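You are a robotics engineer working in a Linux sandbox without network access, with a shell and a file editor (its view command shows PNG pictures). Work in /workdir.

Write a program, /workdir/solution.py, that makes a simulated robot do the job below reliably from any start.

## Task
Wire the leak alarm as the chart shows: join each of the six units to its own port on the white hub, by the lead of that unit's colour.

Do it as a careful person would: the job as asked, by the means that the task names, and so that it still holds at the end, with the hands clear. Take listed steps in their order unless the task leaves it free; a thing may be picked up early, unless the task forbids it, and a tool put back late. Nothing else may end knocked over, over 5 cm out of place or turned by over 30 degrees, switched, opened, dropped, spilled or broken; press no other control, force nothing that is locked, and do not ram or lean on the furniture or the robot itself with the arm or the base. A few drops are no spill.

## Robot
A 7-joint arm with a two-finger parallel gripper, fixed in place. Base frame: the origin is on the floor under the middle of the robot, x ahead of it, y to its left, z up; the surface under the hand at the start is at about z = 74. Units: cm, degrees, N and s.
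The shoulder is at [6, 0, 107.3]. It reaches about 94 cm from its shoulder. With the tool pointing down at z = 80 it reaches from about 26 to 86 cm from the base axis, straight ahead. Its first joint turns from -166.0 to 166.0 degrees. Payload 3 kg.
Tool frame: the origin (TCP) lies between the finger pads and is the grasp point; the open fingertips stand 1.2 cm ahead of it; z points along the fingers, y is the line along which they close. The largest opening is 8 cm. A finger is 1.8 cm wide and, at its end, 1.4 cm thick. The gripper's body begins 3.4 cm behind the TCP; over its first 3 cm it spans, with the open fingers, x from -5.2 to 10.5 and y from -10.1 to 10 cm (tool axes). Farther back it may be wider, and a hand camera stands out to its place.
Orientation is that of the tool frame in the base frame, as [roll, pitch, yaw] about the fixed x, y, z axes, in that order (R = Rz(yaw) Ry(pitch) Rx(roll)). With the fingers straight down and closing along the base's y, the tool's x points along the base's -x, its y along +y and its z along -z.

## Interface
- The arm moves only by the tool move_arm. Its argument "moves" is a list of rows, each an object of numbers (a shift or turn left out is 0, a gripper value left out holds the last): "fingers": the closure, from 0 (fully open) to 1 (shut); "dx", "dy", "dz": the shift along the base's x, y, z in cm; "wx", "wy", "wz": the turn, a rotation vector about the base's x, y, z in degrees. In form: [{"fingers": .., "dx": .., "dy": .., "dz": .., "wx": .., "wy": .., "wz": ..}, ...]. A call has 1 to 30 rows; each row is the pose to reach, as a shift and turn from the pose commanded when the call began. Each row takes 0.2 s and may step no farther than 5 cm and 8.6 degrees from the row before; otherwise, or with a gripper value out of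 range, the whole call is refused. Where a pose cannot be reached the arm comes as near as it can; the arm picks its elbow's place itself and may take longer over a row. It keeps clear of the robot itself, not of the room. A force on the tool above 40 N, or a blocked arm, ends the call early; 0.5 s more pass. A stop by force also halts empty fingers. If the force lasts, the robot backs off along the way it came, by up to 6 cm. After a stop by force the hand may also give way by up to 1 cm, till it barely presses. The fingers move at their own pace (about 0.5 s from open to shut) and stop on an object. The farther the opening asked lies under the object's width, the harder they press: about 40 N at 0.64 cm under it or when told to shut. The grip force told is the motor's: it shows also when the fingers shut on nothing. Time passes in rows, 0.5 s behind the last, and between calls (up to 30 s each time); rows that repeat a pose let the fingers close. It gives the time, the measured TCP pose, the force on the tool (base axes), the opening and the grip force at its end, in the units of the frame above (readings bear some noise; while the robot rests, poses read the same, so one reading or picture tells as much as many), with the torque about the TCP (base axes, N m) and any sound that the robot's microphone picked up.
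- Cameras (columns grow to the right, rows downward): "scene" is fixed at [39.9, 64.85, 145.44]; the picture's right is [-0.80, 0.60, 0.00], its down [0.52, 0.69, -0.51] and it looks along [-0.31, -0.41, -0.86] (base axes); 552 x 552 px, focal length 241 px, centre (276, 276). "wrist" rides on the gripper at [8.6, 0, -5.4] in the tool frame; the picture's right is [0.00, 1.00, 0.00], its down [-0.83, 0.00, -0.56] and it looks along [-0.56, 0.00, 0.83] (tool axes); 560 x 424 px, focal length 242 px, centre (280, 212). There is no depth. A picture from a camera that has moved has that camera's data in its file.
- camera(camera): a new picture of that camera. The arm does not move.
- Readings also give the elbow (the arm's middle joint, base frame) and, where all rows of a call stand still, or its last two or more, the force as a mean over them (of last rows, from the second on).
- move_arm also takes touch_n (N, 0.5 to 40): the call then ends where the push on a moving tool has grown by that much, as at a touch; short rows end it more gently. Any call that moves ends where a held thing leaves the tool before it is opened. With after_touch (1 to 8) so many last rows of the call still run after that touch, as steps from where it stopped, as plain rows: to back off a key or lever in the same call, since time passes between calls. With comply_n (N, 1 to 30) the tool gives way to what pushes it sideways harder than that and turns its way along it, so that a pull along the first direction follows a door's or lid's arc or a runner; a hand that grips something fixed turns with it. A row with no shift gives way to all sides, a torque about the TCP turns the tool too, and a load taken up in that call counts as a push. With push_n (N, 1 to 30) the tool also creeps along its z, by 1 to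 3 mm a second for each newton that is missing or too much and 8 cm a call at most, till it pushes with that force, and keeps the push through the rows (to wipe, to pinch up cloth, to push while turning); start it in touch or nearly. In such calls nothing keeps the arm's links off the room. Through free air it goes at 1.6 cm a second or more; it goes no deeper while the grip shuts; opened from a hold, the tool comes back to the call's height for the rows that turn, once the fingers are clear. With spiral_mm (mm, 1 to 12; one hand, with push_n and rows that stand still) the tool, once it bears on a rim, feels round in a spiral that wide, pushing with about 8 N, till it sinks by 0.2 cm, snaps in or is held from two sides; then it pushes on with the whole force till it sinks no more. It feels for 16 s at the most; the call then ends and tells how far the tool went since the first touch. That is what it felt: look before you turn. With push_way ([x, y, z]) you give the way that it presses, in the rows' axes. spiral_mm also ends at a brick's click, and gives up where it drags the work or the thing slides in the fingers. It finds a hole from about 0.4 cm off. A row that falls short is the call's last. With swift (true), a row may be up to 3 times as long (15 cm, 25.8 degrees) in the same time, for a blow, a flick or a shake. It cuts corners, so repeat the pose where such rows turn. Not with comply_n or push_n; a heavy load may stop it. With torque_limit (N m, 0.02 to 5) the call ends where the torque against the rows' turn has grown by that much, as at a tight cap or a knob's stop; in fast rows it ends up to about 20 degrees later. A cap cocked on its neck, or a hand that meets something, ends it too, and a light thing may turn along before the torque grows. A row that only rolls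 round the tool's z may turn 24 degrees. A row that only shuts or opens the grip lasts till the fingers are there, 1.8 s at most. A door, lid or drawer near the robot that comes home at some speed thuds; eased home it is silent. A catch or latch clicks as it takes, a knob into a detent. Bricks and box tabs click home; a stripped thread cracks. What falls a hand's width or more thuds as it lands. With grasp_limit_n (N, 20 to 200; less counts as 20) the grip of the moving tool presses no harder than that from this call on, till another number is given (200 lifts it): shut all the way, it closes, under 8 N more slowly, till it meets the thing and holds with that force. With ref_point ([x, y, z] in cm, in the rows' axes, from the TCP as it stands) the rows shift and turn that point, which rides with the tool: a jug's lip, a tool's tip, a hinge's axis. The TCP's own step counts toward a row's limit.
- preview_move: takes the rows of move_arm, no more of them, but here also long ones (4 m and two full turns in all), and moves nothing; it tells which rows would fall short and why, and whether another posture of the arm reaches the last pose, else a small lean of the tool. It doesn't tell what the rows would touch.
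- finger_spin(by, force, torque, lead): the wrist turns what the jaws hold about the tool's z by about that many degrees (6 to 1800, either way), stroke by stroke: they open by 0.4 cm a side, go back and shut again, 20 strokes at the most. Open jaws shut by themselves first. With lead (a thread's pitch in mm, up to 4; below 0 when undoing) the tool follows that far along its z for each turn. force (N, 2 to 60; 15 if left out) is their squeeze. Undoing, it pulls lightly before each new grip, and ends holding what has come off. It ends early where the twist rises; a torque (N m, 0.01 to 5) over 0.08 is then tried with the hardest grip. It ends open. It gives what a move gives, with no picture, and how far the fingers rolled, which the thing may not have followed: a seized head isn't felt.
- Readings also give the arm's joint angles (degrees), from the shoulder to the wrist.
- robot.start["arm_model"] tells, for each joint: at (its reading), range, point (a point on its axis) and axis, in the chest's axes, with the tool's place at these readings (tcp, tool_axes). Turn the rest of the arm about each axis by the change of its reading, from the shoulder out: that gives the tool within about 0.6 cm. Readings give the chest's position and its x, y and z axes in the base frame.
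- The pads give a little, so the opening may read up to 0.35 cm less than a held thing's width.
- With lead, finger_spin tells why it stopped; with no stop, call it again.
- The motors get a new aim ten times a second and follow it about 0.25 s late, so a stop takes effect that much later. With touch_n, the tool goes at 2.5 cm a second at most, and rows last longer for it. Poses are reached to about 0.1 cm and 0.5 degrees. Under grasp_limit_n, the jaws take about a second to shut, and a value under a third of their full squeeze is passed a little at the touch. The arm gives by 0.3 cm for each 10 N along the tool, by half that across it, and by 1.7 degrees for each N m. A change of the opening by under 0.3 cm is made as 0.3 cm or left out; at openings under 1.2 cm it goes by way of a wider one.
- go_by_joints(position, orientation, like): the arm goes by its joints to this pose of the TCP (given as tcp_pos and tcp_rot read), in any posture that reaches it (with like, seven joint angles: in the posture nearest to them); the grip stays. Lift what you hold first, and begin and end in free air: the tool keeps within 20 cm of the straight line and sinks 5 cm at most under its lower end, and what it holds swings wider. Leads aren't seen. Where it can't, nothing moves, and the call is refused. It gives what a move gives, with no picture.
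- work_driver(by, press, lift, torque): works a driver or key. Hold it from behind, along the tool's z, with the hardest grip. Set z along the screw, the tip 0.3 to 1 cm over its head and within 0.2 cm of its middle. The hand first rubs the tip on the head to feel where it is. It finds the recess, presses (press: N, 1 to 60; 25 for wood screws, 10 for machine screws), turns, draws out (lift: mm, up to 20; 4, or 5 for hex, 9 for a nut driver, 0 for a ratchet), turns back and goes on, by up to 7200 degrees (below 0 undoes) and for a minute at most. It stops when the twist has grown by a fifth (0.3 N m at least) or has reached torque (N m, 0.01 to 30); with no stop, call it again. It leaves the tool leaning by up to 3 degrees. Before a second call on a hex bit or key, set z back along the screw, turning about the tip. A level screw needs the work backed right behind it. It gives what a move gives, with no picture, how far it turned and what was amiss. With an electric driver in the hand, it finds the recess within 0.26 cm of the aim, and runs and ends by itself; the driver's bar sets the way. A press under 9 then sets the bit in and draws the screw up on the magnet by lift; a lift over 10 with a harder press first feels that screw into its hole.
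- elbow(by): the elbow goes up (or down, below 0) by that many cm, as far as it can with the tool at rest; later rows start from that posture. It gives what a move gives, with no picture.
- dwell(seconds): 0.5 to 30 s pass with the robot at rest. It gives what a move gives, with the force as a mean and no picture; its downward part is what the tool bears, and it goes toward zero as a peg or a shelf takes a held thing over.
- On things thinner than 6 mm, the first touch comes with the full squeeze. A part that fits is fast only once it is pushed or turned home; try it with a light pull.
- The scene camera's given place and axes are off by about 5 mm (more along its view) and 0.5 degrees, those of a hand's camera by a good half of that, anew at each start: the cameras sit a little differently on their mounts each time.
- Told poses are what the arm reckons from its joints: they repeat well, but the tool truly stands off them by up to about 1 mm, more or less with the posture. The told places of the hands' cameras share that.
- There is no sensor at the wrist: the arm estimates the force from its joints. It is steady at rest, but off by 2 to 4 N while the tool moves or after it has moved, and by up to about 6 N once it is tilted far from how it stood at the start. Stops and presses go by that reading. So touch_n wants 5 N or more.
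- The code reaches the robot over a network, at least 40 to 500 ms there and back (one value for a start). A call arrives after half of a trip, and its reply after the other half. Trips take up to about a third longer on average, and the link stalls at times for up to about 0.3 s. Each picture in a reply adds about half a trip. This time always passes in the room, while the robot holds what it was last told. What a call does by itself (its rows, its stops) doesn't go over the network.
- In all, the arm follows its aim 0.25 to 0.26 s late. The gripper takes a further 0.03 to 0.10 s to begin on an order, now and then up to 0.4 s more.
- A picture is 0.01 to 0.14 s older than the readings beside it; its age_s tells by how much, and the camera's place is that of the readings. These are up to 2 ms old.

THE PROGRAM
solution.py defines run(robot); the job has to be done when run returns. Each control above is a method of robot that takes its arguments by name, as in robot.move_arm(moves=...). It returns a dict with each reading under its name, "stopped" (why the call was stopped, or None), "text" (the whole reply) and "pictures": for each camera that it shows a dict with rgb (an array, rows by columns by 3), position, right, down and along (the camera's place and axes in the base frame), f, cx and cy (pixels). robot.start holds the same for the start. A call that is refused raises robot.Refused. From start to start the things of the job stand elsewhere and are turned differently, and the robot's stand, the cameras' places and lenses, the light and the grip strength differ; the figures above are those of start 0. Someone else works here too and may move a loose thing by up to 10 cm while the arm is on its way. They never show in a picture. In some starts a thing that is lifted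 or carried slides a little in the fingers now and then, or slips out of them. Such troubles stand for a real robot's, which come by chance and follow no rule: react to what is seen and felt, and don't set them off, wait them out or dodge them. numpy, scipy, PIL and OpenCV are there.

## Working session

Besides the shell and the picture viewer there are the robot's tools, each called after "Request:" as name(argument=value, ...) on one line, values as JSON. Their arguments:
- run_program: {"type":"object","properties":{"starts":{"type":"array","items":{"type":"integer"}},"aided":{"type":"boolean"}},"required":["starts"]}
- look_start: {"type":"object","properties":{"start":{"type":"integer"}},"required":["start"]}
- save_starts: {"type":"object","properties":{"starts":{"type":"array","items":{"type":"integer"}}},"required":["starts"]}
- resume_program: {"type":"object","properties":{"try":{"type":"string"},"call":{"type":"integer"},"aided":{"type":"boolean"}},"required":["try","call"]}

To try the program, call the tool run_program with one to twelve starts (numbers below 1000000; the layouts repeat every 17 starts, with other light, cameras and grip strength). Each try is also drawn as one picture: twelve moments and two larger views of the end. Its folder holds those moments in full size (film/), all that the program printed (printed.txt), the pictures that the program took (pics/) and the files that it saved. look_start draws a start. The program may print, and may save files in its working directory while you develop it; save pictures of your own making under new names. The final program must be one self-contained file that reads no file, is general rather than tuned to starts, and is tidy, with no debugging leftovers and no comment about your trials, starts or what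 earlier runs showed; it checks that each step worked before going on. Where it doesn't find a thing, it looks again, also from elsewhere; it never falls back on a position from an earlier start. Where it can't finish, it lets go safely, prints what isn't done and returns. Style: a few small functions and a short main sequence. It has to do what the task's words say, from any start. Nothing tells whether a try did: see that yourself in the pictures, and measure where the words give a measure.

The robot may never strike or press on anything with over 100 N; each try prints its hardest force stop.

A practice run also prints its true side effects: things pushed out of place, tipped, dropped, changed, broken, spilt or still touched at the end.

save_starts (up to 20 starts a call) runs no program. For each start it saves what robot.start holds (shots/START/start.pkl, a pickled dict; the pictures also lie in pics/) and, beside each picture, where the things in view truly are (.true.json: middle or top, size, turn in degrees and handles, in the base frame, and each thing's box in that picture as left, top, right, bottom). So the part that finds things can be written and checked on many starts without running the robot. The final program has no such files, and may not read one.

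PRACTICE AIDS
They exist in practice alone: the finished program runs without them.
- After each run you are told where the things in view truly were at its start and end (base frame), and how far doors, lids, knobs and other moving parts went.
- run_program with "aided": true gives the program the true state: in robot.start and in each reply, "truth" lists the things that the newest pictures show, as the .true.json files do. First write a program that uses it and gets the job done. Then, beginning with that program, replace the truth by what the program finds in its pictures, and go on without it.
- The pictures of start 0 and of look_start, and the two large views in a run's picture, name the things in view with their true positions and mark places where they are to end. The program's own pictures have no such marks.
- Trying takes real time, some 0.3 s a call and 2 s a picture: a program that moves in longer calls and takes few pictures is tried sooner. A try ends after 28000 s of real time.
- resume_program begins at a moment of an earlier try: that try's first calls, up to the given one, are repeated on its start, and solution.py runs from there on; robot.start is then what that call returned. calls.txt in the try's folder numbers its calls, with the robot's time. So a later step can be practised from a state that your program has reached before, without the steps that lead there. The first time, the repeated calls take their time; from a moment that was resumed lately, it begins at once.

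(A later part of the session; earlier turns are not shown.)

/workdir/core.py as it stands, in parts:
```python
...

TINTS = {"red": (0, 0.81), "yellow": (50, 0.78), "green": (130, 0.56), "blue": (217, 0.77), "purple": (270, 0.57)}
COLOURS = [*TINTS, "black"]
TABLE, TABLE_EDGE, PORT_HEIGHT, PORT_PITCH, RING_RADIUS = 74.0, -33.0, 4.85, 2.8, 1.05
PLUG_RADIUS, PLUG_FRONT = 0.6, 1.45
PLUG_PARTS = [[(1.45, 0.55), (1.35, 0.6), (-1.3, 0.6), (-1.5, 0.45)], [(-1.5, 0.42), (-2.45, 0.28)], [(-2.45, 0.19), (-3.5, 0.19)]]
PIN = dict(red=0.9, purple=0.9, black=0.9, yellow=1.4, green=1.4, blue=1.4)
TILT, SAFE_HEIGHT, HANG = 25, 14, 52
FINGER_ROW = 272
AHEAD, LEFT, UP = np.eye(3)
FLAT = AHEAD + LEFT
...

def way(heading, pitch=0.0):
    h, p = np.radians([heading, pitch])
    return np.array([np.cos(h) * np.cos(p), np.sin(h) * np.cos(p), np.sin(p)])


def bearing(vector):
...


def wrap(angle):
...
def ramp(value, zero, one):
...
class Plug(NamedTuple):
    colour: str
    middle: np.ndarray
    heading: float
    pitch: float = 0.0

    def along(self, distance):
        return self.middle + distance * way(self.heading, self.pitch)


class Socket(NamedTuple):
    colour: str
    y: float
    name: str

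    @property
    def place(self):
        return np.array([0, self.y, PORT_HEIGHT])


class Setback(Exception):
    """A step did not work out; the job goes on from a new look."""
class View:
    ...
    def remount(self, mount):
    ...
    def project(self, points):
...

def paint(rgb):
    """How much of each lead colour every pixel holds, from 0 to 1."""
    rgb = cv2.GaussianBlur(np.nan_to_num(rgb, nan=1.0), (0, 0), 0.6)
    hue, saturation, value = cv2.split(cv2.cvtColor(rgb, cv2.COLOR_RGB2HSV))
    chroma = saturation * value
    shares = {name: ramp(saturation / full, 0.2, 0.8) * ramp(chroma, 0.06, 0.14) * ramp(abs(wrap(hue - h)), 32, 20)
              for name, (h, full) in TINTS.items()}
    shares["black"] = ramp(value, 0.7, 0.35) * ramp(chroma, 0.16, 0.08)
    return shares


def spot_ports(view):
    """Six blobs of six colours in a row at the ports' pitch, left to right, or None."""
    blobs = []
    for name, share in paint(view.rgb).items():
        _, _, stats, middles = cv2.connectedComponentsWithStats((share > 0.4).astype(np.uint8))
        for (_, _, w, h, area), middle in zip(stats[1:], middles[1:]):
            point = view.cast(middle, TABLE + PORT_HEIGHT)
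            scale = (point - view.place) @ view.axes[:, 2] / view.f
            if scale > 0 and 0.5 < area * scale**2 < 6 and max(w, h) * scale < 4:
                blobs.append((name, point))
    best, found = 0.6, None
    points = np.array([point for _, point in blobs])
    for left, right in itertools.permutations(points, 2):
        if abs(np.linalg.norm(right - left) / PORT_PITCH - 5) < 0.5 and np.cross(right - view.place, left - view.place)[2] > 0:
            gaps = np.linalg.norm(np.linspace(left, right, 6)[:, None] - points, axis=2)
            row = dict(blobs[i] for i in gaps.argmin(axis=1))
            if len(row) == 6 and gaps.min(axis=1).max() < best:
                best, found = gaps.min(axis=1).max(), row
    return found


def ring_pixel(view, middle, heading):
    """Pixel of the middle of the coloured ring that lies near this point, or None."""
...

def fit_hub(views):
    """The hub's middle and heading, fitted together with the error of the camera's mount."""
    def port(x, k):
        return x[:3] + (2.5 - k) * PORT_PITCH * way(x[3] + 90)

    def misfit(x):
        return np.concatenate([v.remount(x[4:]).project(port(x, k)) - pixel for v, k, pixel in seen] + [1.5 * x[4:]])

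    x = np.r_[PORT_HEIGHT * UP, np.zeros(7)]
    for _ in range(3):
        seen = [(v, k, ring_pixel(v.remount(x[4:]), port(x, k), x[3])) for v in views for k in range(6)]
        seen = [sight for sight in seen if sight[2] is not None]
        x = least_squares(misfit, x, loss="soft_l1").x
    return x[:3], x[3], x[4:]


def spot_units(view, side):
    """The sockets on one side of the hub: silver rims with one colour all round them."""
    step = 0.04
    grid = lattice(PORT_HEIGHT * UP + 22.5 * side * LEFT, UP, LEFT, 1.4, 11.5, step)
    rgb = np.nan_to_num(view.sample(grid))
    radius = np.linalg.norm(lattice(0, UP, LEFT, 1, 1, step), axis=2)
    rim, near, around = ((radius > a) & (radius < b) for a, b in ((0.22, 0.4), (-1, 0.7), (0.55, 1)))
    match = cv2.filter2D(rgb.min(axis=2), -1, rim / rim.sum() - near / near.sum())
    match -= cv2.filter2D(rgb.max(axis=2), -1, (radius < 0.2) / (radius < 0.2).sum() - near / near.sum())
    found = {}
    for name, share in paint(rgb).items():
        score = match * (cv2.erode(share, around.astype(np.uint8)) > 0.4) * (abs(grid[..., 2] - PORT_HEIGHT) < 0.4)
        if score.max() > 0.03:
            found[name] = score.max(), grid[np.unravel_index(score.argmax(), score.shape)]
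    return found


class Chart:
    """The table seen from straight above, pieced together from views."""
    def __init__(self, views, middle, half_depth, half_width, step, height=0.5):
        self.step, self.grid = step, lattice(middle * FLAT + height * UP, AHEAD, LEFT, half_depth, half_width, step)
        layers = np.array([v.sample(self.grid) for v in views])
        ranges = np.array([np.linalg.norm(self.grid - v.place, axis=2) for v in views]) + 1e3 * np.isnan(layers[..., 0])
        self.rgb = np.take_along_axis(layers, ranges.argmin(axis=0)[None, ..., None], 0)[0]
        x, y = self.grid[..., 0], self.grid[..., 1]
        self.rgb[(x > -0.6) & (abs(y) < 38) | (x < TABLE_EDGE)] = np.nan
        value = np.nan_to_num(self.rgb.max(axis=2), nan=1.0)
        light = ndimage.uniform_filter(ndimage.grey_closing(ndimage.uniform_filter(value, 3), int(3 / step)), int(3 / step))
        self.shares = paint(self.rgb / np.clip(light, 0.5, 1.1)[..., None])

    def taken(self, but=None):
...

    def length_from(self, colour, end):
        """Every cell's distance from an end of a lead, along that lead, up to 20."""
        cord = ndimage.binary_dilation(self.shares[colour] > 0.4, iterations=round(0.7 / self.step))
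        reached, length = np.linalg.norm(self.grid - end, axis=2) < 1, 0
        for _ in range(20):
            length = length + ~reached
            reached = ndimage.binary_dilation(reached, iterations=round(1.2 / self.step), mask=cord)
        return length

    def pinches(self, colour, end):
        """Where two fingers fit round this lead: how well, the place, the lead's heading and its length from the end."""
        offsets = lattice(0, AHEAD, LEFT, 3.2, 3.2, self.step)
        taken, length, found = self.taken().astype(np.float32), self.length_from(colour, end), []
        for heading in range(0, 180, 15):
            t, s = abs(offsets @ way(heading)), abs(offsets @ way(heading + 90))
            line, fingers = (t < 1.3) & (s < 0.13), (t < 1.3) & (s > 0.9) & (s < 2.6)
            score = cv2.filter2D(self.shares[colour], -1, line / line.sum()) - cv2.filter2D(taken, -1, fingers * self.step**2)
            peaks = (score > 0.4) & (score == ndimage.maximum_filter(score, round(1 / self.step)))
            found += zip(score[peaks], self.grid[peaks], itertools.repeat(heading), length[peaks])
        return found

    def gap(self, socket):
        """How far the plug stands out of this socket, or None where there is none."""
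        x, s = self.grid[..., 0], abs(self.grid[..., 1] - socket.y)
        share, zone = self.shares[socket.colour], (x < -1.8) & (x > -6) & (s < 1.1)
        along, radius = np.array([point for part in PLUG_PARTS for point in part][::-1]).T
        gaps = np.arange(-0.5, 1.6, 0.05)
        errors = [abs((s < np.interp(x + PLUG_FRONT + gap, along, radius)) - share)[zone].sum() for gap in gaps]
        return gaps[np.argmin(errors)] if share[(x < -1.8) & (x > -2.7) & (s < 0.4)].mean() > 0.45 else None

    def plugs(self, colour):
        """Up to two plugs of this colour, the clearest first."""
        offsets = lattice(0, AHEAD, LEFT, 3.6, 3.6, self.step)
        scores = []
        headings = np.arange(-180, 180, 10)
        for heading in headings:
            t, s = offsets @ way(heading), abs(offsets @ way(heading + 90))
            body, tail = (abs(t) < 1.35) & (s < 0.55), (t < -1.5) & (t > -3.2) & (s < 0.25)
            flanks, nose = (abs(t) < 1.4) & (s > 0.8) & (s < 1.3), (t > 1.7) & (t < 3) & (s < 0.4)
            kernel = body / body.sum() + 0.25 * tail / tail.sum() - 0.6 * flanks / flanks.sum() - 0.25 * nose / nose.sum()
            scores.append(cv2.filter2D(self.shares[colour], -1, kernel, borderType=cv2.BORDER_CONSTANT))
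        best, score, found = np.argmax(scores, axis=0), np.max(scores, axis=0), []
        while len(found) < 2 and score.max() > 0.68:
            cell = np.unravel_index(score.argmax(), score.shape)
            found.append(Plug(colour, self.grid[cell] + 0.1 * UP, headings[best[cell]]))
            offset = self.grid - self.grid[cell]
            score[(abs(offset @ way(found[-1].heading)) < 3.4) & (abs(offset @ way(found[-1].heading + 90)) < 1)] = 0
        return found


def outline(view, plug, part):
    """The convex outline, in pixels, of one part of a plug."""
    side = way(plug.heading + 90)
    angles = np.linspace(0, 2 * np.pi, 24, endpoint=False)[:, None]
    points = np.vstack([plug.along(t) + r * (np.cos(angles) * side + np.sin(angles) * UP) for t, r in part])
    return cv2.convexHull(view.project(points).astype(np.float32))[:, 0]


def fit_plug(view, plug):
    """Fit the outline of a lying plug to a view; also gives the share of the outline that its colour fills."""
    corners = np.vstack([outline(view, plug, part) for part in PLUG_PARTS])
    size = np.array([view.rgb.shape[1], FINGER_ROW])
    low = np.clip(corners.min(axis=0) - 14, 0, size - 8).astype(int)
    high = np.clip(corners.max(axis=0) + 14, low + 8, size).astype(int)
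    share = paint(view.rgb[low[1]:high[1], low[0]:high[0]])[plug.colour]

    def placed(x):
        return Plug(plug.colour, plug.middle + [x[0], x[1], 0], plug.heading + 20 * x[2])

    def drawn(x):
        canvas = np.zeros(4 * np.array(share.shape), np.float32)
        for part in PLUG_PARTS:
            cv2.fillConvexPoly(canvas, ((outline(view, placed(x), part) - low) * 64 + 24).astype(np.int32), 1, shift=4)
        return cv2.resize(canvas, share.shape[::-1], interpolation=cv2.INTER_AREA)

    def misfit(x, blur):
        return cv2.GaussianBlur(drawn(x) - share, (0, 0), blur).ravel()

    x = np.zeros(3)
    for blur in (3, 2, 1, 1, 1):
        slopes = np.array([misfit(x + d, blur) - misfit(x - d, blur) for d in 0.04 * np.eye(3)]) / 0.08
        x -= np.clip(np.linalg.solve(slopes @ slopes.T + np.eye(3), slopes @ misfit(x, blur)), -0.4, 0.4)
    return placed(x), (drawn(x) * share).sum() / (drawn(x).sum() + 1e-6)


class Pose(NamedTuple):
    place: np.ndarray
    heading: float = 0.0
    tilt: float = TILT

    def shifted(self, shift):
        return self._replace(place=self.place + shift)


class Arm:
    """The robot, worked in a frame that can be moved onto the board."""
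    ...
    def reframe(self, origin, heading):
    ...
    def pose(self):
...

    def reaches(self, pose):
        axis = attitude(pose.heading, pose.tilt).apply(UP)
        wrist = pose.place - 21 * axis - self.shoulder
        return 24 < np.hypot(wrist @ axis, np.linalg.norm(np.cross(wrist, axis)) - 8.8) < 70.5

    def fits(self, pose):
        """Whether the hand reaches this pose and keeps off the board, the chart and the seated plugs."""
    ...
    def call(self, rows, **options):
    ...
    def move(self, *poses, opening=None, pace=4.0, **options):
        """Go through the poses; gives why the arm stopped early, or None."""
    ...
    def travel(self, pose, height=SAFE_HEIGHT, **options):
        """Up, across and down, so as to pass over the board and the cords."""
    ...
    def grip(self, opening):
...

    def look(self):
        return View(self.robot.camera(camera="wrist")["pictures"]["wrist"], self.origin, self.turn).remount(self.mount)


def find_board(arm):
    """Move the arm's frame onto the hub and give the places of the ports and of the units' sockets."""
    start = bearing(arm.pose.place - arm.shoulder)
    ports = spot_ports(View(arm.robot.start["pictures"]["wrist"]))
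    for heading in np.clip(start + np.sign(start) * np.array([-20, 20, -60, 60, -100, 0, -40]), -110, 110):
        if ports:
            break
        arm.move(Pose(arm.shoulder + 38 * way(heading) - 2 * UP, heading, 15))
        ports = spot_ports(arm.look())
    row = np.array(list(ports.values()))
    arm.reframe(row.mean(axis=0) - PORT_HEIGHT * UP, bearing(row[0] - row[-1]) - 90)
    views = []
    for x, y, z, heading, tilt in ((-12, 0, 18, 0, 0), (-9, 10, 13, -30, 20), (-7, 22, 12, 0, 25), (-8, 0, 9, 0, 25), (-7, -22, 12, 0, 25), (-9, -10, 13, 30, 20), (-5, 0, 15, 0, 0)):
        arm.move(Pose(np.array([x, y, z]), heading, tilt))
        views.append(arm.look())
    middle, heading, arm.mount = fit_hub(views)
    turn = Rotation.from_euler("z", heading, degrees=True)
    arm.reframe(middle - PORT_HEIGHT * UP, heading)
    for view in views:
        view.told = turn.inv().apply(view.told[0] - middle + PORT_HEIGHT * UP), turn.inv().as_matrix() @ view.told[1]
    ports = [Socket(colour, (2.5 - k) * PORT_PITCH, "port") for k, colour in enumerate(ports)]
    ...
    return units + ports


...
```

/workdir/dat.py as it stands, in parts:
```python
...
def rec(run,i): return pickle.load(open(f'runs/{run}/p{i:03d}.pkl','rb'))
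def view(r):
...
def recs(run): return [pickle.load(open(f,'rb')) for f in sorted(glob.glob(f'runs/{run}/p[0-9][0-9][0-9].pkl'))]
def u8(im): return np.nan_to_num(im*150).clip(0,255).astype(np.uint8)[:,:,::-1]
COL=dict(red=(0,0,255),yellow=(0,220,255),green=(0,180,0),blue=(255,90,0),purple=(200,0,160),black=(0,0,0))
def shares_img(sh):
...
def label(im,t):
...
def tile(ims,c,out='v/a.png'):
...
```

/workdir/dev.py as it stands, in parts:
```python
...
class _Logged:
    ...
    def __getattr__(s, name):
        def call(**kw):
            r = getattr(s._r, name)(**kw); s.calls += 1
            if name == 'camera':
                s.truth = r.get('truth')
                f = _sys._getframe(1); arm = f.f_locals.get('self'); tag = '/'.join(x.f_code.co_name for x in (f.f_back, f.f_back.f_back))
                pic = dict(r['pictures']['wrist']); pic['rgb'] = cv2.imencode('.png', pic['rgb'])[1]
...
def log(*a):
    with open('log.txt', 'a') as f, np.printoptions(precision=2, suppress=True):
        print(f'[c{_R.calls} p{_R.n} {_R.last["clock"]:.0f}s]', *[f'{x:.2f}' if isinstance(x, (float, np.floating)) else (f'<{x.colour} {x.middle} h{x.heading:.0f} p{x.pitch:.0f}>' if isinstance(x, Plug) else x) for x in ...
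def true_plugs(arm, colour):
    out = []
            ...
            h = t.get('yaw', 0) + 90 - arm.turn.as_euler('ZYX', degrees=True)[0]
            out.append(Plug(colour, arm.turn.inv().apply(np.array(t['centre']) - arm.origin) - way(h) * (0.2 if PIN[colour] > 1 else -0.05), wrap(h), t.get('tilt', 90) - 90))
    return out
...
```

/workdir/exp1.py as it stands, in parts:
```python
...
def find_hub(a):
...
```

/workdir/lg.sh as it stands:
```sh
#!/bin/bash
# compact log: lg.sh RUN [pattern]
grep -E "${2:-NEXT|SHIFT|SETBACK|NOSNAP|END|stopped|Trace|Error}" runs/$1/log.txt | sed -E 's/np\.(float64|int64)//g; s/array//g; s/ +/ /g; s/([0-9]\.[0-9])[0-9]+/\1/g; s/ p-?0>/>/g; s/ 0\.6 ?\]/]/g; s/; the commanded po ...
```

```bash
cd /workdir && cp core.py core_v2.py && cp job.py job_v2.py && python - <<'E'
s=open('core.py').read()
s=s.replace('''TINTS = {"red": (0, 0.81), "yellow": (50, 0.78), "green": (130, 0.56), "blue": (217, 0.77), "purple": (270, 0.57)}
COLOURS = [*TINTS, "black"]
''','''# Hue, saturation, and chroma beside a table of brightness 1.
TINTS = dict(red=(0, 0.81, 0.83), yellow=(50, 0.78, 0.98), green=(130, 0.56, 0.5), blue=(217, 0.77, 0.78), purple=(270, 0.57, 0.53))
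''')
a=s.index("def paint(rgb):"); b=s.index("def spot_ports(view):")
s=s[:a]+'''def paint(rgb, evenly_lit=False):
    """How much of each lead colour every pixel holds, from 0 to 1."""
    rgb = cv2.GaussianBlur(np.nan_to_num(rgb, nan=1.0), (0, 0), 0.6)
    hue, saturation, value = cv2.split(cv2.cvtColor(rgb, cv2.COLOR_RGB2HSV))
    chroma = saturation * value
    shares = {"black": ramp(value, 0.68, 0.35) * ramp(chroma, 0.16, 0.08)}
    for name, (own_hue, own_saturation, own_chroma) in TINTS.items():
        strength = ramp(chroma / own_chroma, 0.15, 0.7) if evenly_lit else ramp(chroma, 0.06, 0.14)
        shares[name] = np.minimum(strength, ramp(saturation / own_saturation, 0.2, 0.8)) * ramp(abs(wrap(hue - own_hue)), 32, 20)
    return shares


'''+s[b:]
a=s.index("def fit_hub(views):"); b=s.index("def spot_units(")
s=s[:a]+'''def fit_hub(views):
    """The hub's middle and heading, fitted together with the error of the camera's mount."""
    def port(x, k):
        return [x[0], x[1], PORT_HEIGHT] + (2.5 - k) * PORT_PITCH * way(x[2] + 90)

    def misfit(x):
        return np.concatenate([v.remount(x[3:]).project(port(x, k)) - pixel for v, k, pixel in seen] + [1.5 * x[3:]])

    x = np.zeros(9)
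    for _ in range(3):
        seen = [(v, k, ring_pixel(v.remount(x[3:]), port(x, k), x[2])) for v in views for k in range(6)]
        seen = [sight for sight in seen if sight[2] is not None]
        x = least_squares(misfit, x, loss="soft_l1").x
    log('hub', len(seen), np.median(abs(misfit(x))), x)
    return np.array([x[0], x[1], 0]), x[2], x[3:]


'''+s[b:]
a=s.index("        self.shares = paint(self.rgb / np.clip(light"); b=s.index("    def length_from(")
s=s[:a]+'''        self.shares = paint(self.rgb / np.clip(light, 0.5, 1.1)[..., None], evenly_lit=True)
        self.masks = {colour: share > 0.35 for colour, share in self.shares.items()}
        tinted = np.any([self.masks[colour] for colour in TINTS], axis=0)
        shadows = ndimage.distance_transform_edt(~ndimage.binary_opening(tinted, iterations=round(0.3 / step))) * step < 0.9
        self.masks["black"] = self.shares["black"] > np.where(shadows, 0.9, 0.45)

    def others(self, colour):
        return np.any([mask for name, mask in self.masks.items() if name != colour], axis=0)

    def clutter(self, plug):
        """The area of cords and plugs that lie where the fingers go to take this plug."""
        offset = self.grid - plug.middle
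        t, s = offset @ way(plug.heading), abs(offset @ way(plug.heading + 90))
        blocked = self.others(plug.colour) & ~(self.masks["black"] & (s < 1)) | self.masks[plug.colour] & (s > 1.1)
        return (blocked & (t > -2.6) & (t < 1.5) & (s < 2.6)).sum() * self.step**2

    def room(self, colour):
        """Every cell's distance from the nearest lead of another colour, the board or the table's edge."""
        return ndimage.distance_transform_edt(~self.others(colour) & ~np.isnan(self.rgb[..., 0])) * self.step

    def pinned(self, plug):
        """The share of a lead that lies beyond the first place where it runs under something, seen from this plug."""
        pieces, _ = ndimage.label(self.masks[plug.colour], np.ones((3, 3)))
        own = pieces[np.linalg.norm(self.grid - plug.middle, axis=2) < 0.6].max()
        return 1 - (pieces == own).sum() / (pieces > 0).sum() if own else 1

    def touch(self, first, second):
        return (ndimage.binary_dilation(self.masks[first], iterations=3) & self.masks[second]).sum() > 3

'''+s[b:]
s=s.replace("ndimage.binary_dilation(self.shares[colour] > 0.4, iterations=round(0.7 / self.step))","ndimage.binary_dilation(self.masks[colour], iterations=round(0.7 / self.step))")
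a=s.index("        taken, length, found = self.taken()"); b=s.index("    def gap(")
s=s[:a]+'''        others, own = (mask.astype(np.float32) * self.step**2 for mask in (self.others(colour), self.masks[colour]))
        length, found = self.length_from(colour, end), []
        for heading in range(0, 180, 15):
            t, s = abs(offsets @ way(heading)), abs(offsets @ way(heading + 90))
            line, hand = (t < 1.3) & (s < 0.13), (t < 1.4) & (s < 2.6)
            score = cv2.filter2D(self.shares[colour], -1, line / line.sum())
            score -= 2 * cv2.filter2D(others, -1, 1.0 * hand) + cv2.filter2D(own, -1, 1.0 * hand * (s > 0.9))
            peaks = (score > 0.35) & (score == ndimage.maximum_filter(score, round(1 / self.step)))
            found += zip(score[peaks], self.grid[peaks], itertools.repeat(heading), length[peaks])
        return found

'''+s[b:]
s=s.replace("found.append(Plug(colour, self.grid[cell] + 0.1 * UP, headings[best[cell]]))","found.append(Plug(colour, self.grid[cell] + 0.1 * UP, headings[best[cell]], score[cell]))")
s=s.replace('''    pitch: float = 0.0

    def along(self, distance):
        return self.middle + distance * way(self.heading, self.pitch)''','''    likeness: float = 1.0

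    def along(self, distance):
        return self.middle + distance * way(self.heading)''')
s=s.replace('''def way(heading, pitch=0.0):
    h, p = np.radians([heading, pitch])
    return np.array([np.cos(h) * np.cos(p), np.sin(h) * np.cos(p), np.sin(p)])''','''def way(heading):
    return np.array([np.cos(np.radians(heading)), np.sin(np.radians(heading)), 0])''')
a=s.index("def fit_plug(view, plug):"); b=s.index("class Pose(NamedTuple):")
s=s[:a]+'''def filled(view, plug):
    """The share of the outline of a plug's body that shows its colour."""
    inside = np.zeros(view.rgb.shape[:2], np.uint8)
    cv2.fillConvexPoly(inside, outline(view, plug, PLUG_PARTS[0]).round().astype(np.int32), 1)
    return (paint(view.rgb)[plug.colour] * inside).sum() / max(inside.sum(), 1)


'''+s[b:]
s=s.replace('''    def gap(self, socket):''','''    def refine(self, plug):
        """The place and heading at which a plug's shape best covers its colour."""
        near = np.linalg.norm(self.grid - plug.middle, axis=2) < 4
        cells, share = self.grid[near] - plug.middle, self.shares[plug.colour][near]

        def misfit(x):
            t, s = ((cells - [x[0], x[1], 0]) @ way(plug.heading + x[2] + turn) for turn in (0, 90))
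            return ramp(np.interp(t, *PLUG_PROFILE) - abs(s), -0.15, 0.15) * ramp(PLUG_FRONT - t, -0.15, 0.15) - share

        x = least_squares(misfit, np.zeros(3), x_scale=[0.1, 0.1, 3]).x
        return plug._replace(middle=plug.middle + [x[0], x[1], 0], heading=plug.heading + x[2])

    def gap(self, socket):''')
s=s.replace("        along, radius = np.array([point for part in PLUG_PARTS for point in part][::-1]).T\n","").replace("np.interp(x + PLUG_FRONT + gap, along, radius)","np.interp(x + PLUG_FRONT + gap, *PLUG_PROFILE)")
a=s.index("PLUG_PARTS = "); b=s.index("PIN = ")
s=s[:a]+"PLUG_PROFILE = np.array([(-2.5, 0.19), (-2.45, 0.28), (-1.5, 0.44), (-1.3, 0.6), (1.35, 0.6), (1.45, 0.55)]).T\n"+s[b:]
a=s.index("def outline(view, plug, part):"); b=s.index("class Pose(NamedTuple):")
s=s[:a]+'''def filled(view, plug):
    """The share of the outline of a plug's body that shows its colour."""
    angles = np.linspace(0, 2 * np.pi, 24)[:, None]
    rim = 0.5 * (np.cos(angles) * way(plug.heading + 90) + np.sin(angles) * UP)
    pixels = view.project(np.vstack([plug.along(t) + rim for t in (-1.3, 1.0)])).round().astype(np.int32)
    inside = cv2.fillConvexPoly(np.zeros(view.rgb.shape[:2], np.uint8), cv2.convexHull(pixels), 1)
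    return (paint(view.rgb)[plug.colour] * inside).sum() / max(inside.sum(), 1)


'''+s[b:]
a=s.index("def find_board(arm):")
s=s[:a]+'''def find_hub(arm):
    """Look round for the hub and move the arm's frame roughly onto it; gives the ports, left to right."""
    start = bearing(arm.pose.place - arm.shoulder)
    ports = spot_ports(View(arm.robot.start["pictures"]["wrist"]))
    for heading in np.clip(start + np.sign(start) * np.array([-20, 20, -60, 60, -100, 0, -40]), -110, 110):
        if not ports:
            arm.move(Pose(arm.shoulder + 38 * way(heading) - 2 * UP, heading, 15))
            ports = spot_ports(arm.look())
    if not ports:
        raise Setback("the hub was not found")
    row = np.array(list(ports.values()))
    arm.reframe(row.mean(axis=0) - PORT_HEIGHT * UP, bearing(row[0] - row[-1]) - 90)
    return [Socket(colour, (2.5 - k) * PORT_PITCH, "port") for k, colour in enumerate(ports)]


def feel_table(arm):
    """Touch a bare spot with the fingertips and put the frame's floor there."""
    arm.move(Pose(np.array([-14, 0, 26]), 0, -5), opening=2.2)
    table = Chart([arm.look()], -16 * AHEAD, 8, 24, 0.15)
    spot = table.grid.reshape(-1, 3)[table.room(None).argmax()] * FLAT
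    arm.travel(Pose(spot + 3.5 * UP))
    if not arm.move(Pose(spot), touch_n=6, pace=0.15):
        raise Setback("the table was not felt")
    log('table', arm.pose.place, arm.origin, arm.reading['ft_force'])
    arm.reframe((arm.pose.place[2] - TIP_DROP) * UP, 0)
    arm.move(arm.pose.shifted(12 * UP))


def find_board(arm):
    """Move the arm's frame exactly onto the hub; gives the twelve sockets."""
    ports = find_hub(arm)
    feel_table(arm)
    pictures = []
    for x, y, z, heading, tilt in HUB_VIEWS:
        arm.move(Pose(np.array([x, y, z]), heading, tilt))
        pictures.append(arm.picture())
    middle, heading, arm.mount = fit_hub([arm.look(picture) for picture in pictures])
    arm.reframe(middle, heading)
    units = {}
    for side, picture in ((1, pictures[2]), (-1, pictures[4])):
        units.update({colour: Socket(colour, place[1], "unit") for colour, (_, place) in spot_units(arm.look(picture), side).items()})
    return [*units.values(), *ports]


def survey(arm):
    views = []
    for y in sorted((-32, 0, 32), reverse=bool(arm.pose.place[1] > 0)):
        arm.travel(Pose(np.array([-16, y, 30]), 0, -12))
        views.append(arm.look())
    return Chart(views, -16 * AHEAD, 19, 60, 0.15)
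'''
s=s.replace('''    def look(self):
        return View(self.robot.camera(camera="wrist")["pictures"]["wrist"], self.origin, self.turn).remount(self.mount)
''','''    def picture(self):
        return self.robot.camera(camera="wrist")["pictures"]["wrist"]

    def look(self, picture=None):
        return View(picture or self.picture(), self.origin, self.turn).remount(self.mount)
''')
s=s.replace("TILT, SAFE_HEIGHT, HANG = 25, 14, 52\n","TILT, TIP_DROP, SAFE_HEIGHT, HANG = 25, 1.47, 14, 52\nHUB_VIEWS = [(-12, 0, 18, 0, 0), (-9, 10, 13, -30, 20), (-7, 22, 12, 0, 25), (-8, 0, 9, 0, 25), (-7, -22, 12, 0, 25), (-9, -10, 13, 30, 20), (-5, 0, 15, 0, 0)]\n")
open('core.py','w').write(s)
s=open('dev.py').read()
s=s.replace("tag = '/'.join(x.f_code.co_name for x in (f.f_back, f.f_back.f_back))","g = f.f_back if f.f_back.f_code.co_name != 'look' else f.f_back.f_back; tag = '/'.join(x.f_code.co_name for x in (g, g.f_back))")
s=s.replace("p{x.pitch:.0f}>","L{x.likeness:.2f}>").replace("t.get('tilt', 90) - 90","t.get('tilt', 90) - 90.")
open('dev.py','w').write(s)
s=open('dat.py').read()
s+='''
import core
core.log=lambda *a:None
def survey_chart(run,k):
    R=recs(run);idx=[i for i,r in enumerate(R) if r['tag'].startswith('survey')]
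    return Chart([view(R[i]) for i in idx[3*k:3*k+3]],-16*AHEAD,19,60,.15)
'''
open('dat.py','w').write(s)
E
sed -i 's/ p-?0>\/>\/g/ p-?0>\/>\/g/' lg.sh
cat > mk.py <<'E'
from dat import *
ims=[]
for a in sys.argv[1:]:
    run,_,sel=a.partition(':')
    for k in map(int,sel.split(',')):
        c=survey_chart(run,k); im=np.ascontiguousarray(shares_img({k:m*1. for k,m in c.masks.items()})[::-1,::-1])
        for col in c.masks:
            for p in c.plugs(col):
                u,v=int((60-p.middle[1])/.15),int((3-p.middle[0])/.15)
                cv2.putText(im,f'{p.likeness:.1f}/{c.pinned(p):.1f}/{c.clutter(p):.1f}',(u-25,v-12-12*(u//25%2)),0,.33,COL[col] if col!='yellow' else (0,130,160),1)
        ims.append(label(im,f'{run[4:]} {k}'))
tile(ims,2)
E
python mk.py 010_start0:0,2,11 010_start1:0,8 010_start2:0,10 010_start13:0
```

```text
(no output)
```

View /workdir/v/a.png

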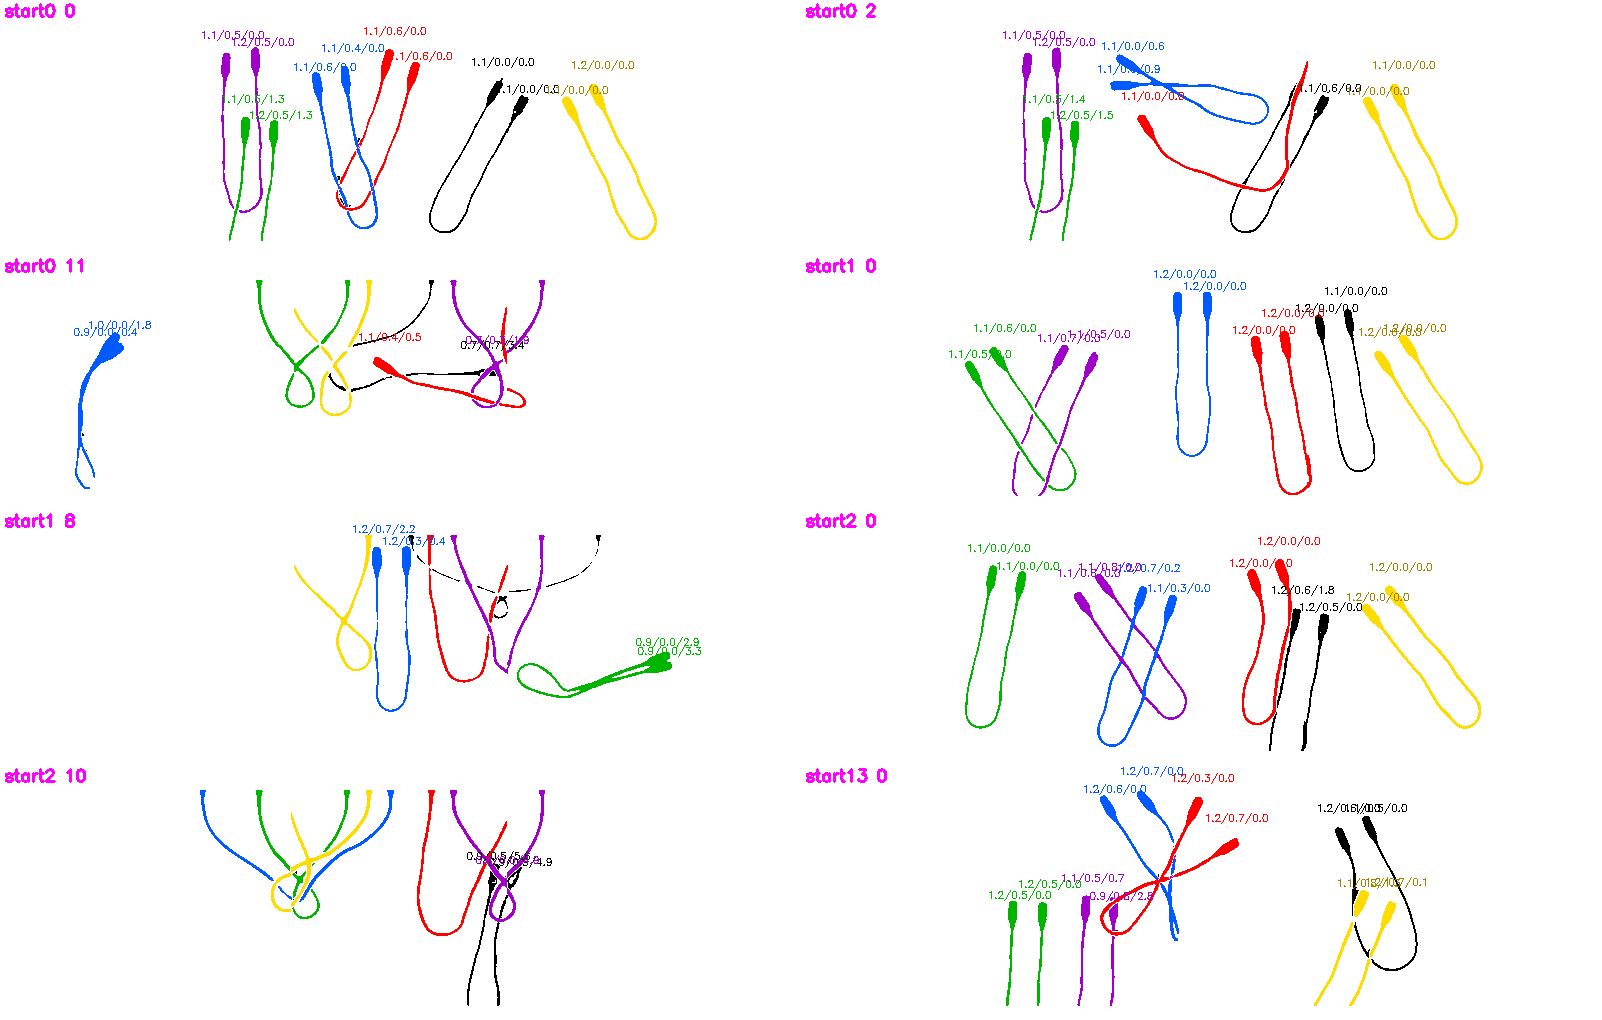

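```bash
cd /workdir && cat > job.py <<'E'


def look_down(arm, place):
    """A close chart of the table round a place."""
    pose = Pose(np.array([min(place[0] + 6, -2), place[1], SAFE_HEIGHT]), 0, -10)
    while not arm.reaches(pose) and pose.tilt < 4:
        pose = Pose(pose.place + 0.8 * way(bearing(arm.shoulder - pose.place)), 0, pose.tilt + 2)
    arm.travel(pose, opening=2.2)
    return Chart([arm.look()], place, 7, 7, 0.08)


def grasp_pose(plug):
    return Pose(plug.along(-0.8) * FLAT + (TIP_DROP + 0.08) * UP, plug.heading)


def take(arm, pose, least_width):
    """Go down on a lead and shut the fingers on it."""
    if not arm.move(pose.shifted(1.3 * UP), touch_n=12, pace=1):
        arm.move(pose, touch_n=7, pace=0.2)
    short = arm.pose.place[2] - pose.place[2]
    width = arm.grip(0) if short < 0.22 else 0
    log('take', short, width, arm.reading['finger_force'])
    if not least_width < width < 1.3:
        arm.misses.append(pose.place)
        raise Setback("the fingers did not close on the lead")


def pick(arm, plug):
    """Take a plug from behind, fingers leaning forward; gives where its front lies from the TCP."""
    arm.travel(grasp_pose(plug).shifted(4 * UP))
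    share = filled(arm.look(), plug)
    log('hover', share, *[p for p in true_plugs(arm, plug.colour) if np.linalg.norm(p.middle - plug.middle) < 3])
    if share < 0.6:
        arm.misses.append(plug.middle)
        raise Setback("the plug is no longer where it was")
    take(arm, grasp_pose(plug), 0.9)
    return (way(plug.heading) @ (plug.middle - arm.pose.place) + PLUG_FRONT) * AHEAD + (PLUG_RADIUS - arm.pose.place[2]) * UP


def carry(arm, *poses, pace=3, **options):
    if arm.move(*poses, pace=pace, **options) or not arm.holding:
        raise Setback("the lead was lost or caught on its way")


def let_go(arm):
    """Set down whatever is held, and lift the open hand."""
    here = arm.pose
    if arm.holding and here.place[2] > 2.5:
        low = here._replace(place=np.array([np.clip(here.place[0], -22, -13), here.place[1], 1.9]))
        arm.move(low.shifted(max(here.place[2] - 2, 4) * UP), low.shifted(3 * UP), pace=2)
        arm.move(low, touch_n=7, pace=0.3)
    arm.grip(2.2)
    arm.move(arm.pose.shifted(max(SAFE_HEIGHT - arm.pose.place[2], 0) * UP), pace=2)


def lay_out(arm, spot, goal):
    """Lift a lead till it hangs clear of the others, lay its far end on the spot and bring the held end over the goal."""
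    here = arm.pose
    carry(arm, here.shifted(8 * UP), Pose(np.array([-14, here.place[1], HANG]), here.heading), touch_n=12)
    carry(arm, Pose(spot + 6 * AHEAD + HANG * UP))
    arm.robot.dwell(seconds=1)
    turn = np.array([-22, (2 * spot[1] + goal[1]) / 3, 28])
    carry(arm, Pose(spot + 6 * AHEAD + 42 * UP), Pose(turn), Pose(goal * FLAT + 12 * UP), pace=2)


def push_home(arm):
    """Push the held plug ahead, harder and then feeling for the hole, till it snaps in."""
    for options in (dict(push_n=18), dict(push_n=30), dict(push_n=30, spiral_mm=5), dict(push_n=30)):
        if not arm.snapped:
            arm.call([{}] * 5, push_way=arm.turn.apply(AHEAD).tolist(), **options)
            log('push', *options.values(), arm.pose.place, arm.turn.inv().apply(arm.reading['ft_force']), arm.reading['gripper_width'], arm.snapped)
    return arm.snapped


def leave(arm):
    arm.grip(1.5)
    arm.move(arm.pose.shifted(2.5 * UP - 0.5 * AHEAD), pace=1)


def insert(arm, front, socket):
    seat = Pose(socket.place - front)
    carry(arm, seat.shifted(-7 * AHEAD + 3 * UP), seat.shifted(-(PIN[socket.colour] + 1) * AHEAD), pace=2)
    share = filled(arm.look(), Plug(socket.colour, arm.pose.place + front - PLUG_FRONT * AHEAD, 0))
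    log('pre', socket.name, share, seat.place, *[p._replace(middle=p.along(PLUG_FRONT) - arm.pose.place - front) for p in true_plugs(arm, socket.colour) if np.linalg.norm(p.middle - arm.pose.place) < 3])
    if share < 0.3:
        raise Setback("the plug does not sit right in the fingers")
    arm.snapped = False
    arm.move(seat.shifted(0.3 * AHEAD), touch_n=7, pace=0.2)
    log('touch', arm.pose.place - seat.place)
    if not push_home(arm):
        arm.look(); log('NOSNAP', *true_plugs(arm, socket.colour))
        arm.move(seat.shifted(-3 * AHEAD), pace=0.5)
        raise Setback("the plug did not snap in")
    leave(arm)
    arm.seated.append(socket)


def missed(arm, place):
    return sum(np.linalg.norm((place - miss) * FLAT) < 1.5 for miss in arm.misses)


def awkwardness(arm, chart, plug):
    pose = grasp_pose(plug)
    return chart.clutter(plug) + (not arm.fits(pose)) + missed(arm, pose.place) // 2 + (plug.likeness < 0.9)


def best_pinch(arm, chart, colour, end):
    """The best pose to pinch a lead near this end, with the turn that points the end ahead and the length to the end."""
    options = []
    for score, place, heading, length in chart.pinches(colour, end):
        heading += 180 * ((end - place) @ way(heading) < 0)
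        for turn in (0, 180):
            pose = Pose(place * FLAT + 1.27 * UP, wrap(heading + turn), 0)
            options.append((0.04 * length + 0.001 * abs(pose.heading) + 0.5 * missed(arm, place) - score, pose, turn, length))
    for _, pose, turn, length in sorted(options, key=lambda option: option[0]):
        if arm.fits(pose):
            return pose, turn, length
    arm.misses.append(end)
    raise Setback("there is no room for the fingers")


def shift_lead(arm, table, colour, end, spot):
    """Pinch a lead near an end that can't be taken as it lies, and lay that end toward the spot."""
    rough, turn, length = best_pinch(arm, table, colour, end)
    pose, _, _ = best_pinch(arm, look_down(arm, rough.place), colour, rough.place * FLAT)
    turn += 180 * (abs(wrap(pose.heading - rough.heading)) > 90)
    for anchor in (socket.place * FLAT for socket in arm.seated if socket.colour == colour):
        slack = max(np.linalg.norm(pose.place - anchor), 36 - length)
        spot = anchor + (spot - anchor) * min(slack / np.linalg.norm(spot - anchor), 1)
    log('SHIFT', colour, end, pose.place, pose.heading, turn, length, spot)
    arm.travel(pose.shifted(4 * UP), opening=2.0)
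    take(arm, pose, 0.15)
    carry(arm, pose.shifted(9 * UP), Pose(spot + 10 * UP, turn, 0), Pose(spot - min(length, 6) * AHEAD + 4 * UP, turn, 0), touch_n=10)
    let_go(arm)


def part_plugs(arm, close, first, second):
    """Set the shut fingers' edge between two plugs that lie side by side, and rake one of them away."""
    middle = (first.middle + second.middle) / 2 * FLAT
    axis = first.heading + (wrap(2 * (second.heading - first.heading))) / 4
    for heading in sorted((wrap(axis + 90), wrap(axis - 90)), key=abs):
        start = Pose(middle + 0.3 * way(heading) + (TIP_DROP + 0.25) * UP, heading)
        stop = start.shifted(-7 * way(heading))
        if arm.fits(start) and arm.fits(stop) and close.room(first.colour)[np.linalg.norm(close.grid - middle, axis=2) < 1].max() > 4:
            log('RAKE', first, second, heading)
            arm.misses.append(middle)
            arm.travel(start.shifted(2 * UP), opening=0)
            arm.move(start, touch_n=6, pace=0.15)
            log('raking', arm.pose.place - start.place)
            arm.move(start.shifted(-2 * way(heading)), stop, touch_n=14, pace=0.4)
            let_go(arm)
            return True
    return False


def roomiest(arm, table, colour, penalty):
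    """The place within reach that has most room for a plug, less a penalty by its y."""
    places, room = table.grid[::7, ::7].reshape(-1, 3) * FLAT, table.room(colour)[::7, ::7].ravel()
    cost = penalty(places[:, 1]) + 0.25 * abs(places[:, 0] + 16) + 10 * (abs(places[:, 0] + 18) > 6) - np.minimum(room, 7)
    return next(places[k] for k in np.argsort(cost) if arm.reaches(Pose(places[k] + 2 * UP, 0, 5)))


class Plan:
    """What to do next, judged from a survey of the table."""

    def __init__(self, arm, sockets):
        self.arm, self.table = arm, survey(arm)
        self.ends, self.open = {}, {}
        for socket in sockets:
            self.ends.setdefault(socket.colour, []).append(socket.y)
            if socket not in arm.seated:
                self.open.setdefault(socket.colour, []).append(socket)
        self.plugs = {colour: self.table.plugs(colour)[:len(left)] for colour, left in self.open.items()}

    def depth(self, colour, y):
        """How deep y lies in the stretch that this lead will cover when it is plugged in."""
        return np.minimum(y - min(self.ends[colour]), max(self.ends[colour]) - y) + 3

    def blockers(self, colour):
        return [other for other in self.open if other != colour and any(self.depth(colour, p.middle[1]) > 0 for p in self.plugs[other])]

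    def choose(self, parked):
        """The lead to take, its plug (or None), and whether it is only to be put out of the way."""
        options = []
        for colour, left in self.open.items():
            others = [other for other in self.open if other != colour]
            blocked = [len(self.blockers(other)) for other in others if colour in self.blockers(other)]
            blocked += [2 for other in others if self.table.touch(colour, other)]
            park = bool(len(left) == 2 and self.blockers(colour) and blocked and parked.count(colour) < 2)
            cost = -3 if len(left) == 1 else 0.6 + 0.4 * min(blocked) + parked.count(colour) if park else 6 * bool(self.blockers(colour))
            crossed = any(self.table.touch(colour, other) for other in self.ends if other != colour)
            for plug in self.plugs[colour]:
                trouble = min(2 * awkwardness(self.arm, self.table, plug), 2.5) + missed(self.arm, plug.middle) + 4 * crossed * self.table.pinned(plug)
                options.append((cost + trouble + 0.005 * abs(left[0].y), colour, plug, park))
            options.append((cost + 7, colour, None, park))
        return min(options, key=lambda option: option[0])[1:]

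    def landing(self, colour):
        """Where the free end of a lead should lie while the other end is in its socket."""
        unit, port = self.ends[colour]
        loose = np.array([p.middle[1] for other in self.open if other != colour for p in self.plugs[other]])

        def penalty(y):
            swept = (loose > np.minimum(y, unit)[:, None] - 3) & (loose < np.maximum(y, unit)[:, None] + 3)
            return 0.06 * abs(y - port) + 0.3 * np.maximum(8 - abs(y - unit), 0) + 10 * (abs(y - unit) > 25) + 0.8 * swept.sum(axis=1)

        return roomiest(self.arm, self.table, colour, penalty)

    def parking(self, colour):
        """Two places for a lead's ends that the other leads will not cover."""
        def covered(y):
            return sum(4 * ramp(self.depth(other, y), -3, 0) for other in self.open if other != colour) + 0.02 * abs(y)

        near = roomiest(self.arm, self.table, colour, covered)
        return near, roomiest(self.arm, self.table, colour, lambda y: covered(y) + 0.8 * abs(abs(y - near[1]) - 11))


def work(arm, sockets, parked):
    """Put one more plug in, or bring a lead to where that can be done."""
    plan = Plan(arm, sockets)
    colour, seen, park = plan.choose(parked)
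    socket, begun = plan.open[colour][0], len(plan.open[colour]) == 1
    goal, spot = plan.parking(colour) if park else (socket.place - 12 * AHEAD, plan.landing(colour))
    aside = spot if begun else plan.parking(colour)[0]
    log('NEXT', colour, 'PARK' if park else socket.name, seen, goal[:2], spot[:2], {c[0] + c[2]: ''.join(b[0] + b[2] for b in plan.blockers(c)) for c in plan.open})
    if seen is None:
        cells = plan.table.grid[plan.table.masks[colour]]
        if not len(cells):
            raise Setback("a lead is not to be seen")
        return shift_lead(arm, plan.table, colour, cells[np.linalg.norm(cells - plan.ends[colour][0] * LEFT, axis=1).argmax()], aside)
    close = look_down(arm, seen.middle)
    near = sorted(map(close.refine, close.plugs(colour)), key=lambda p: np.linalg.norm(p.middle - seen.middle))
    if not near or np.linalg.norm(near[0].middle - seen.middle) > 2.5:
        arm.misses.append(seen.middle)
        raise Setback("the plug is no longer where it was")
    plug = near[0]
    log('top', plug, close.clutter(plug), arm.fits(grasp_pose(plug)))
    if awkwardness(arm, close, plug) > 0.15:
        if not (len(near) == 2 and np.linalg.norm(near[1].middle - plug.middle) < 3.3 and part_plugs(arm, close, *near)):
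            shift_lead(arm, plan.table, colour, plug.middle, aside)
        return
    front = pick(arm, plug)
    if begun:
        carry(arm, arm.pose.shifted(12 * UP), Pose(goal * FLAT + 16 * UP), pace=2)
    else:
        lay_out(arm, spot, goal)
    if park:
        parked.append(colour)
        let_go(arm)
    else:
        insert(arm, front, socket)


def inspect(arm):
    """Look at every seated plug from above, and strike off those that are not home."""
    for y in (22.5, 0, -22.5):
        arm.travel(Pose(np.array([-2, y, 18]), 0, -5))
        row = Chart([arm.look()], y * LEFT - 3 * AHEAD, 4, 10, 0.05, PORT_HEIGHT)
        for socket in [s for s in arm.seated if abs(s.y - y) < 9]:
            gap = row.gap(socket)
            log('gap', socket.colour, socket.name, gap)
            if gap is None:
                arm.seated.remove(socket)


def run(robot):
    arm, parked = Arm(robot), []
    sockets = find_board(arm)
    for _ in range(26):
        if len(arm.seated) == len(sockets):
            inspect(arm)
        if len(arm.seated) == len(sockets):
            break
        try:
            work(arm, sockets, parked)
        except Setback as why:
            log('SETBACK', why, arm.reading['stopped'], arm.pose.place)
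            let_go(arm)
    survey(arm)
    log('END', len(arm.seated), _)
E
python - <<'E'
s=open('/workdir/core.py').read()
s=s.replace('''    def reaches(self, pose):''','''    @property
    def holding(self):
        return self.reading["gripper_width"] > 0.15 and self.reading["finger_force"] > 5

    def reaches(self, pose):''')
open('/workdir/core.py','w').write(s)
E
cat > rk.py <<'E'

def run(robot):
    import pickle
    arm=Arm(robot)
    arm.origin=np.array([54.22,46.95,73.94]);arm.turn=Rotation.from_euler('z',45.06,degrees=True);arm.mount=np.array([0.07,-0.01,-0.61,0.15,-0.02,-0.25]);arm.shoulder=np.array([-67.29,.97,33.36])
    for k in range(3):
        table=survey(arm)
        P=table.plugs('blue'); log('seen',*P)
        if len(P)==2 and np.linalg.norm(P[0].middle-P[1].middle)>3.5: break
        close=look_down(arm,P[0].middle)
        near=list(map(close.refine,close.plugs('blue')));log('near',*near)
        log(part_plugs(arm,close,*near))
E
cat core.py job.py > /tmp/full.py; python - <<'E'
import sys,time; sys.path.insert(0,'/tmp'); sys.path.insert(0,'/workdir')
import full; full.log=lambda *a:None
from dat import *
class Fake: start={}
def mkarm(run):
    a=full.Arm(Fake); a.shoulder=rec(run,8)['shoulder']; return a
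U=dict(yellow=15,green=22.5,blue=30,red=-15,purple=-22.5,black=-30);Pt=dict(green=7,yellow=4.2,blue=1.4,black=-1.4,red=-4.2,purple=-7)
S=[full.Socket(c,y,'unit') for c,y in U.items()]+[full.Socket(c,y,'port') for c,y in Pt.items()]
for run in ['009_start8','010_start0','010_start1','010_start2','010_start13']:
    R=recs(run);idx=[i for i,r in enumerate(R) if r['tag'].startswith('survey')]
    t=time.time();ch=full.Chart([view(R[i]) for i in idx[:3]],-16*AHEAD,19,60,.15)
    full.survey=lambda a:ch
    p=full.Plan(mkarm(run),S);c=p.choose([]);print(run,c,p.parking(c[0]),p.landing(c[0]),round(time.time()-t,1))
E
cat core.py job.py rk.py dev.py > solution.py; sed -n '256,262p' runs/010_start0/calls.txt
```

```text
009_start8 ('black', Plug(colour='black', middle=array([-12.25, -19.65,   0.6 ]), heading=np.int64(30), likeness=np.float32(1.064989)), True) (array([-16.15, -28.5 ,   0.  ]), array([-23.5, -36.9,   0. ])) [-16.15 -19.05   0.  ] 2.6
010_start0 ('black', Plug(colour='black', middle=array([-12.7, -18. ,   0.6]), heading=np.int64(-30), likeness=np.float32(1.1203282)), True) (array([-16.15,  36.6 ,   0.  ]), array([-16.15,  47.1 ,   0.  ])) [-16.15  -7.5    0.  ] 2.4
010_start1 ('black', Plug(colour='black', middle=array([ -7.3, -17.7,   0.6]), heading=np.int64(10), likeness=np.float32(1.1605337)), True) (array([-16.15,  42.9 ,   0.  ]), array([-18.25,  53.4 ,   0.  ])) [-17.2  -21.15   0.  ] 2.4
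010_start2 ('yellow', Plug(colour='yellow', middle=array([ -9.7, -28.8,   0.6]), heading=np.int64(40), likeness=np.float32(1.1788492)), True) (array([-16.15, -36.9 ,   0.  ]), array([-16.15, -47.4 ,   0.  ])) [-17.2  -1.2   0. ] 2.4
010_start13 ('green', Plug(colour='green', middle=array([-18.85,  28.35,   0.6 ]), heading=np.int64(0), likeness=np.float32(1.1720036)), True) (array([-16.15,  36.6 ,   0.  ]), array([-17.2,  47.1,   0. ])) [-16.15  30.3    0.  ] 2.5
256 641.9 s camera
257 645.0 s move_arm
258 645.2 s camera
259 652.3 s move_arm
260 652.5 s camera
261 654.3 s move_arm
262 654.5 s camera
```

Request:
resume_program(try="010_start0", call=252, aided=true)

```text
start 0: the program ran to its end; ended at 662 s after 14 calls; force stops 0; side effects: none; picture: runs/011_start0/film.png
truly, at the start (base frame, cm): blue lead middle [33.4, 37.2, 74.5]; blue plug middle [38.7, 49.3, 74.6], turned -37.0 degrees; blue plug middle [42.4, 47.0, 74.6], turned -39.0 degrees; green lead middle [17.6, 42.3, 74.2]; green plug middle [26.3, 52.2, 74.6], turned -47.0 degrees; green plug middle [29.0, 48.9, 74.6], turned -45.0 degrees; yellow lead middle [60.7, 6.9, 74.2]; yellow plug middle [62.9, 20.0, 74.6], turned -19.0 degrees; yellow plug middle [67.1, 18.5, 74.6], turned -19.0 degrees; red lead middle [37.6, 36.5, 74.3]; red plug middle [48.3, 44.1, 74.6], turned -60.0 degrees; red plug middle [49.8, 40.1, 74.6], turned -61.0 degrees; purple lead middle [23.9, 50.3, 74.2]; purple plug middle [30.8, 60.8, 74.6], turned -49.0 degrees; purple plug middle [34.5, 58.3, 74.6], turned -42.0 degrees; black lead middle [44.9, 23.7, 74.2]
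truly, at the end (base frame, cm): blue lead middle [5.2, 64.9, 74.9]; blue plug middle [16.6, 70.6, 74.6], turned -86.0 degrees; blue plug middle [15.9, 69.2, 74.6], turned 82.0 degrees; green lead middle [35.1, 49.2, 76.0]; green plug middle [48.3, 51.1, 78.8], turned -45.0 degrees; green plug middle [37.3, 62.0, 78.8], turned -45.0 degrees; yellow lead middle [38.4, 45.0, 75.8]; yellow plug middle [50.2, 49.1, 78.8], turned -45.0 degrees; yellow plug middle [42.6, 56.7, 78.8], turned -45.0 degrees; red lead middle [52.0, 27.6, 77.2]; red plug middle [42.7, 39.3, 74.6], turned 12.0 degrees; red plug middle [63.6, 35.3, 78.8], turned -45.0 degrees; purple lead middle [55.6, 28.6, 76.4]; purple plug middle [69.0, 30.1, 78.8], turned -45.0 degrees; purple plug middle [58.0, 41.0, 78.8], turned -45.0 degrees; black lead middle [44.1, 38.9, 75.7]
```

```bash
cd /workdir; cat runs/011_start0/log.txt | cut -c1-220; cat runs/011_start0/printed.txt | tail -5; python - <<'E'
from dat import *
c=Chart([view(rec('011_start0',3))],np.array([-9.5,43,0.]),7,7,.08)
tile([cv2.resize(u8(c.rgb)[::-1,::-1],None,fx=2,fy=2),cv2.resize(shares_img({k:m*1. for k,m in c.masks.items()})[::-1,::-1],None,fx=2,fy=2)],2)
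E
```

```text
[c6 p3 645s] seen <blue [-10.    43.35   0.6 ] h-30 L0.96> <blue [-12.85  45.3    0.6 ] h130 L0.90>
[c8 p4 652s] near <blue [-9.95 43.27  0.6 ] h-41 L1.03> <blue [-11.38  42.79   0.6 ] h-52 L0.88>
[c8 p4 652s] False
[c14 p7 661s] seen <blue [-9.85 43.2   0.6 ] h-30 L0.97> <blue [-12.7  45.3   0.6] h130 L0.91>
```

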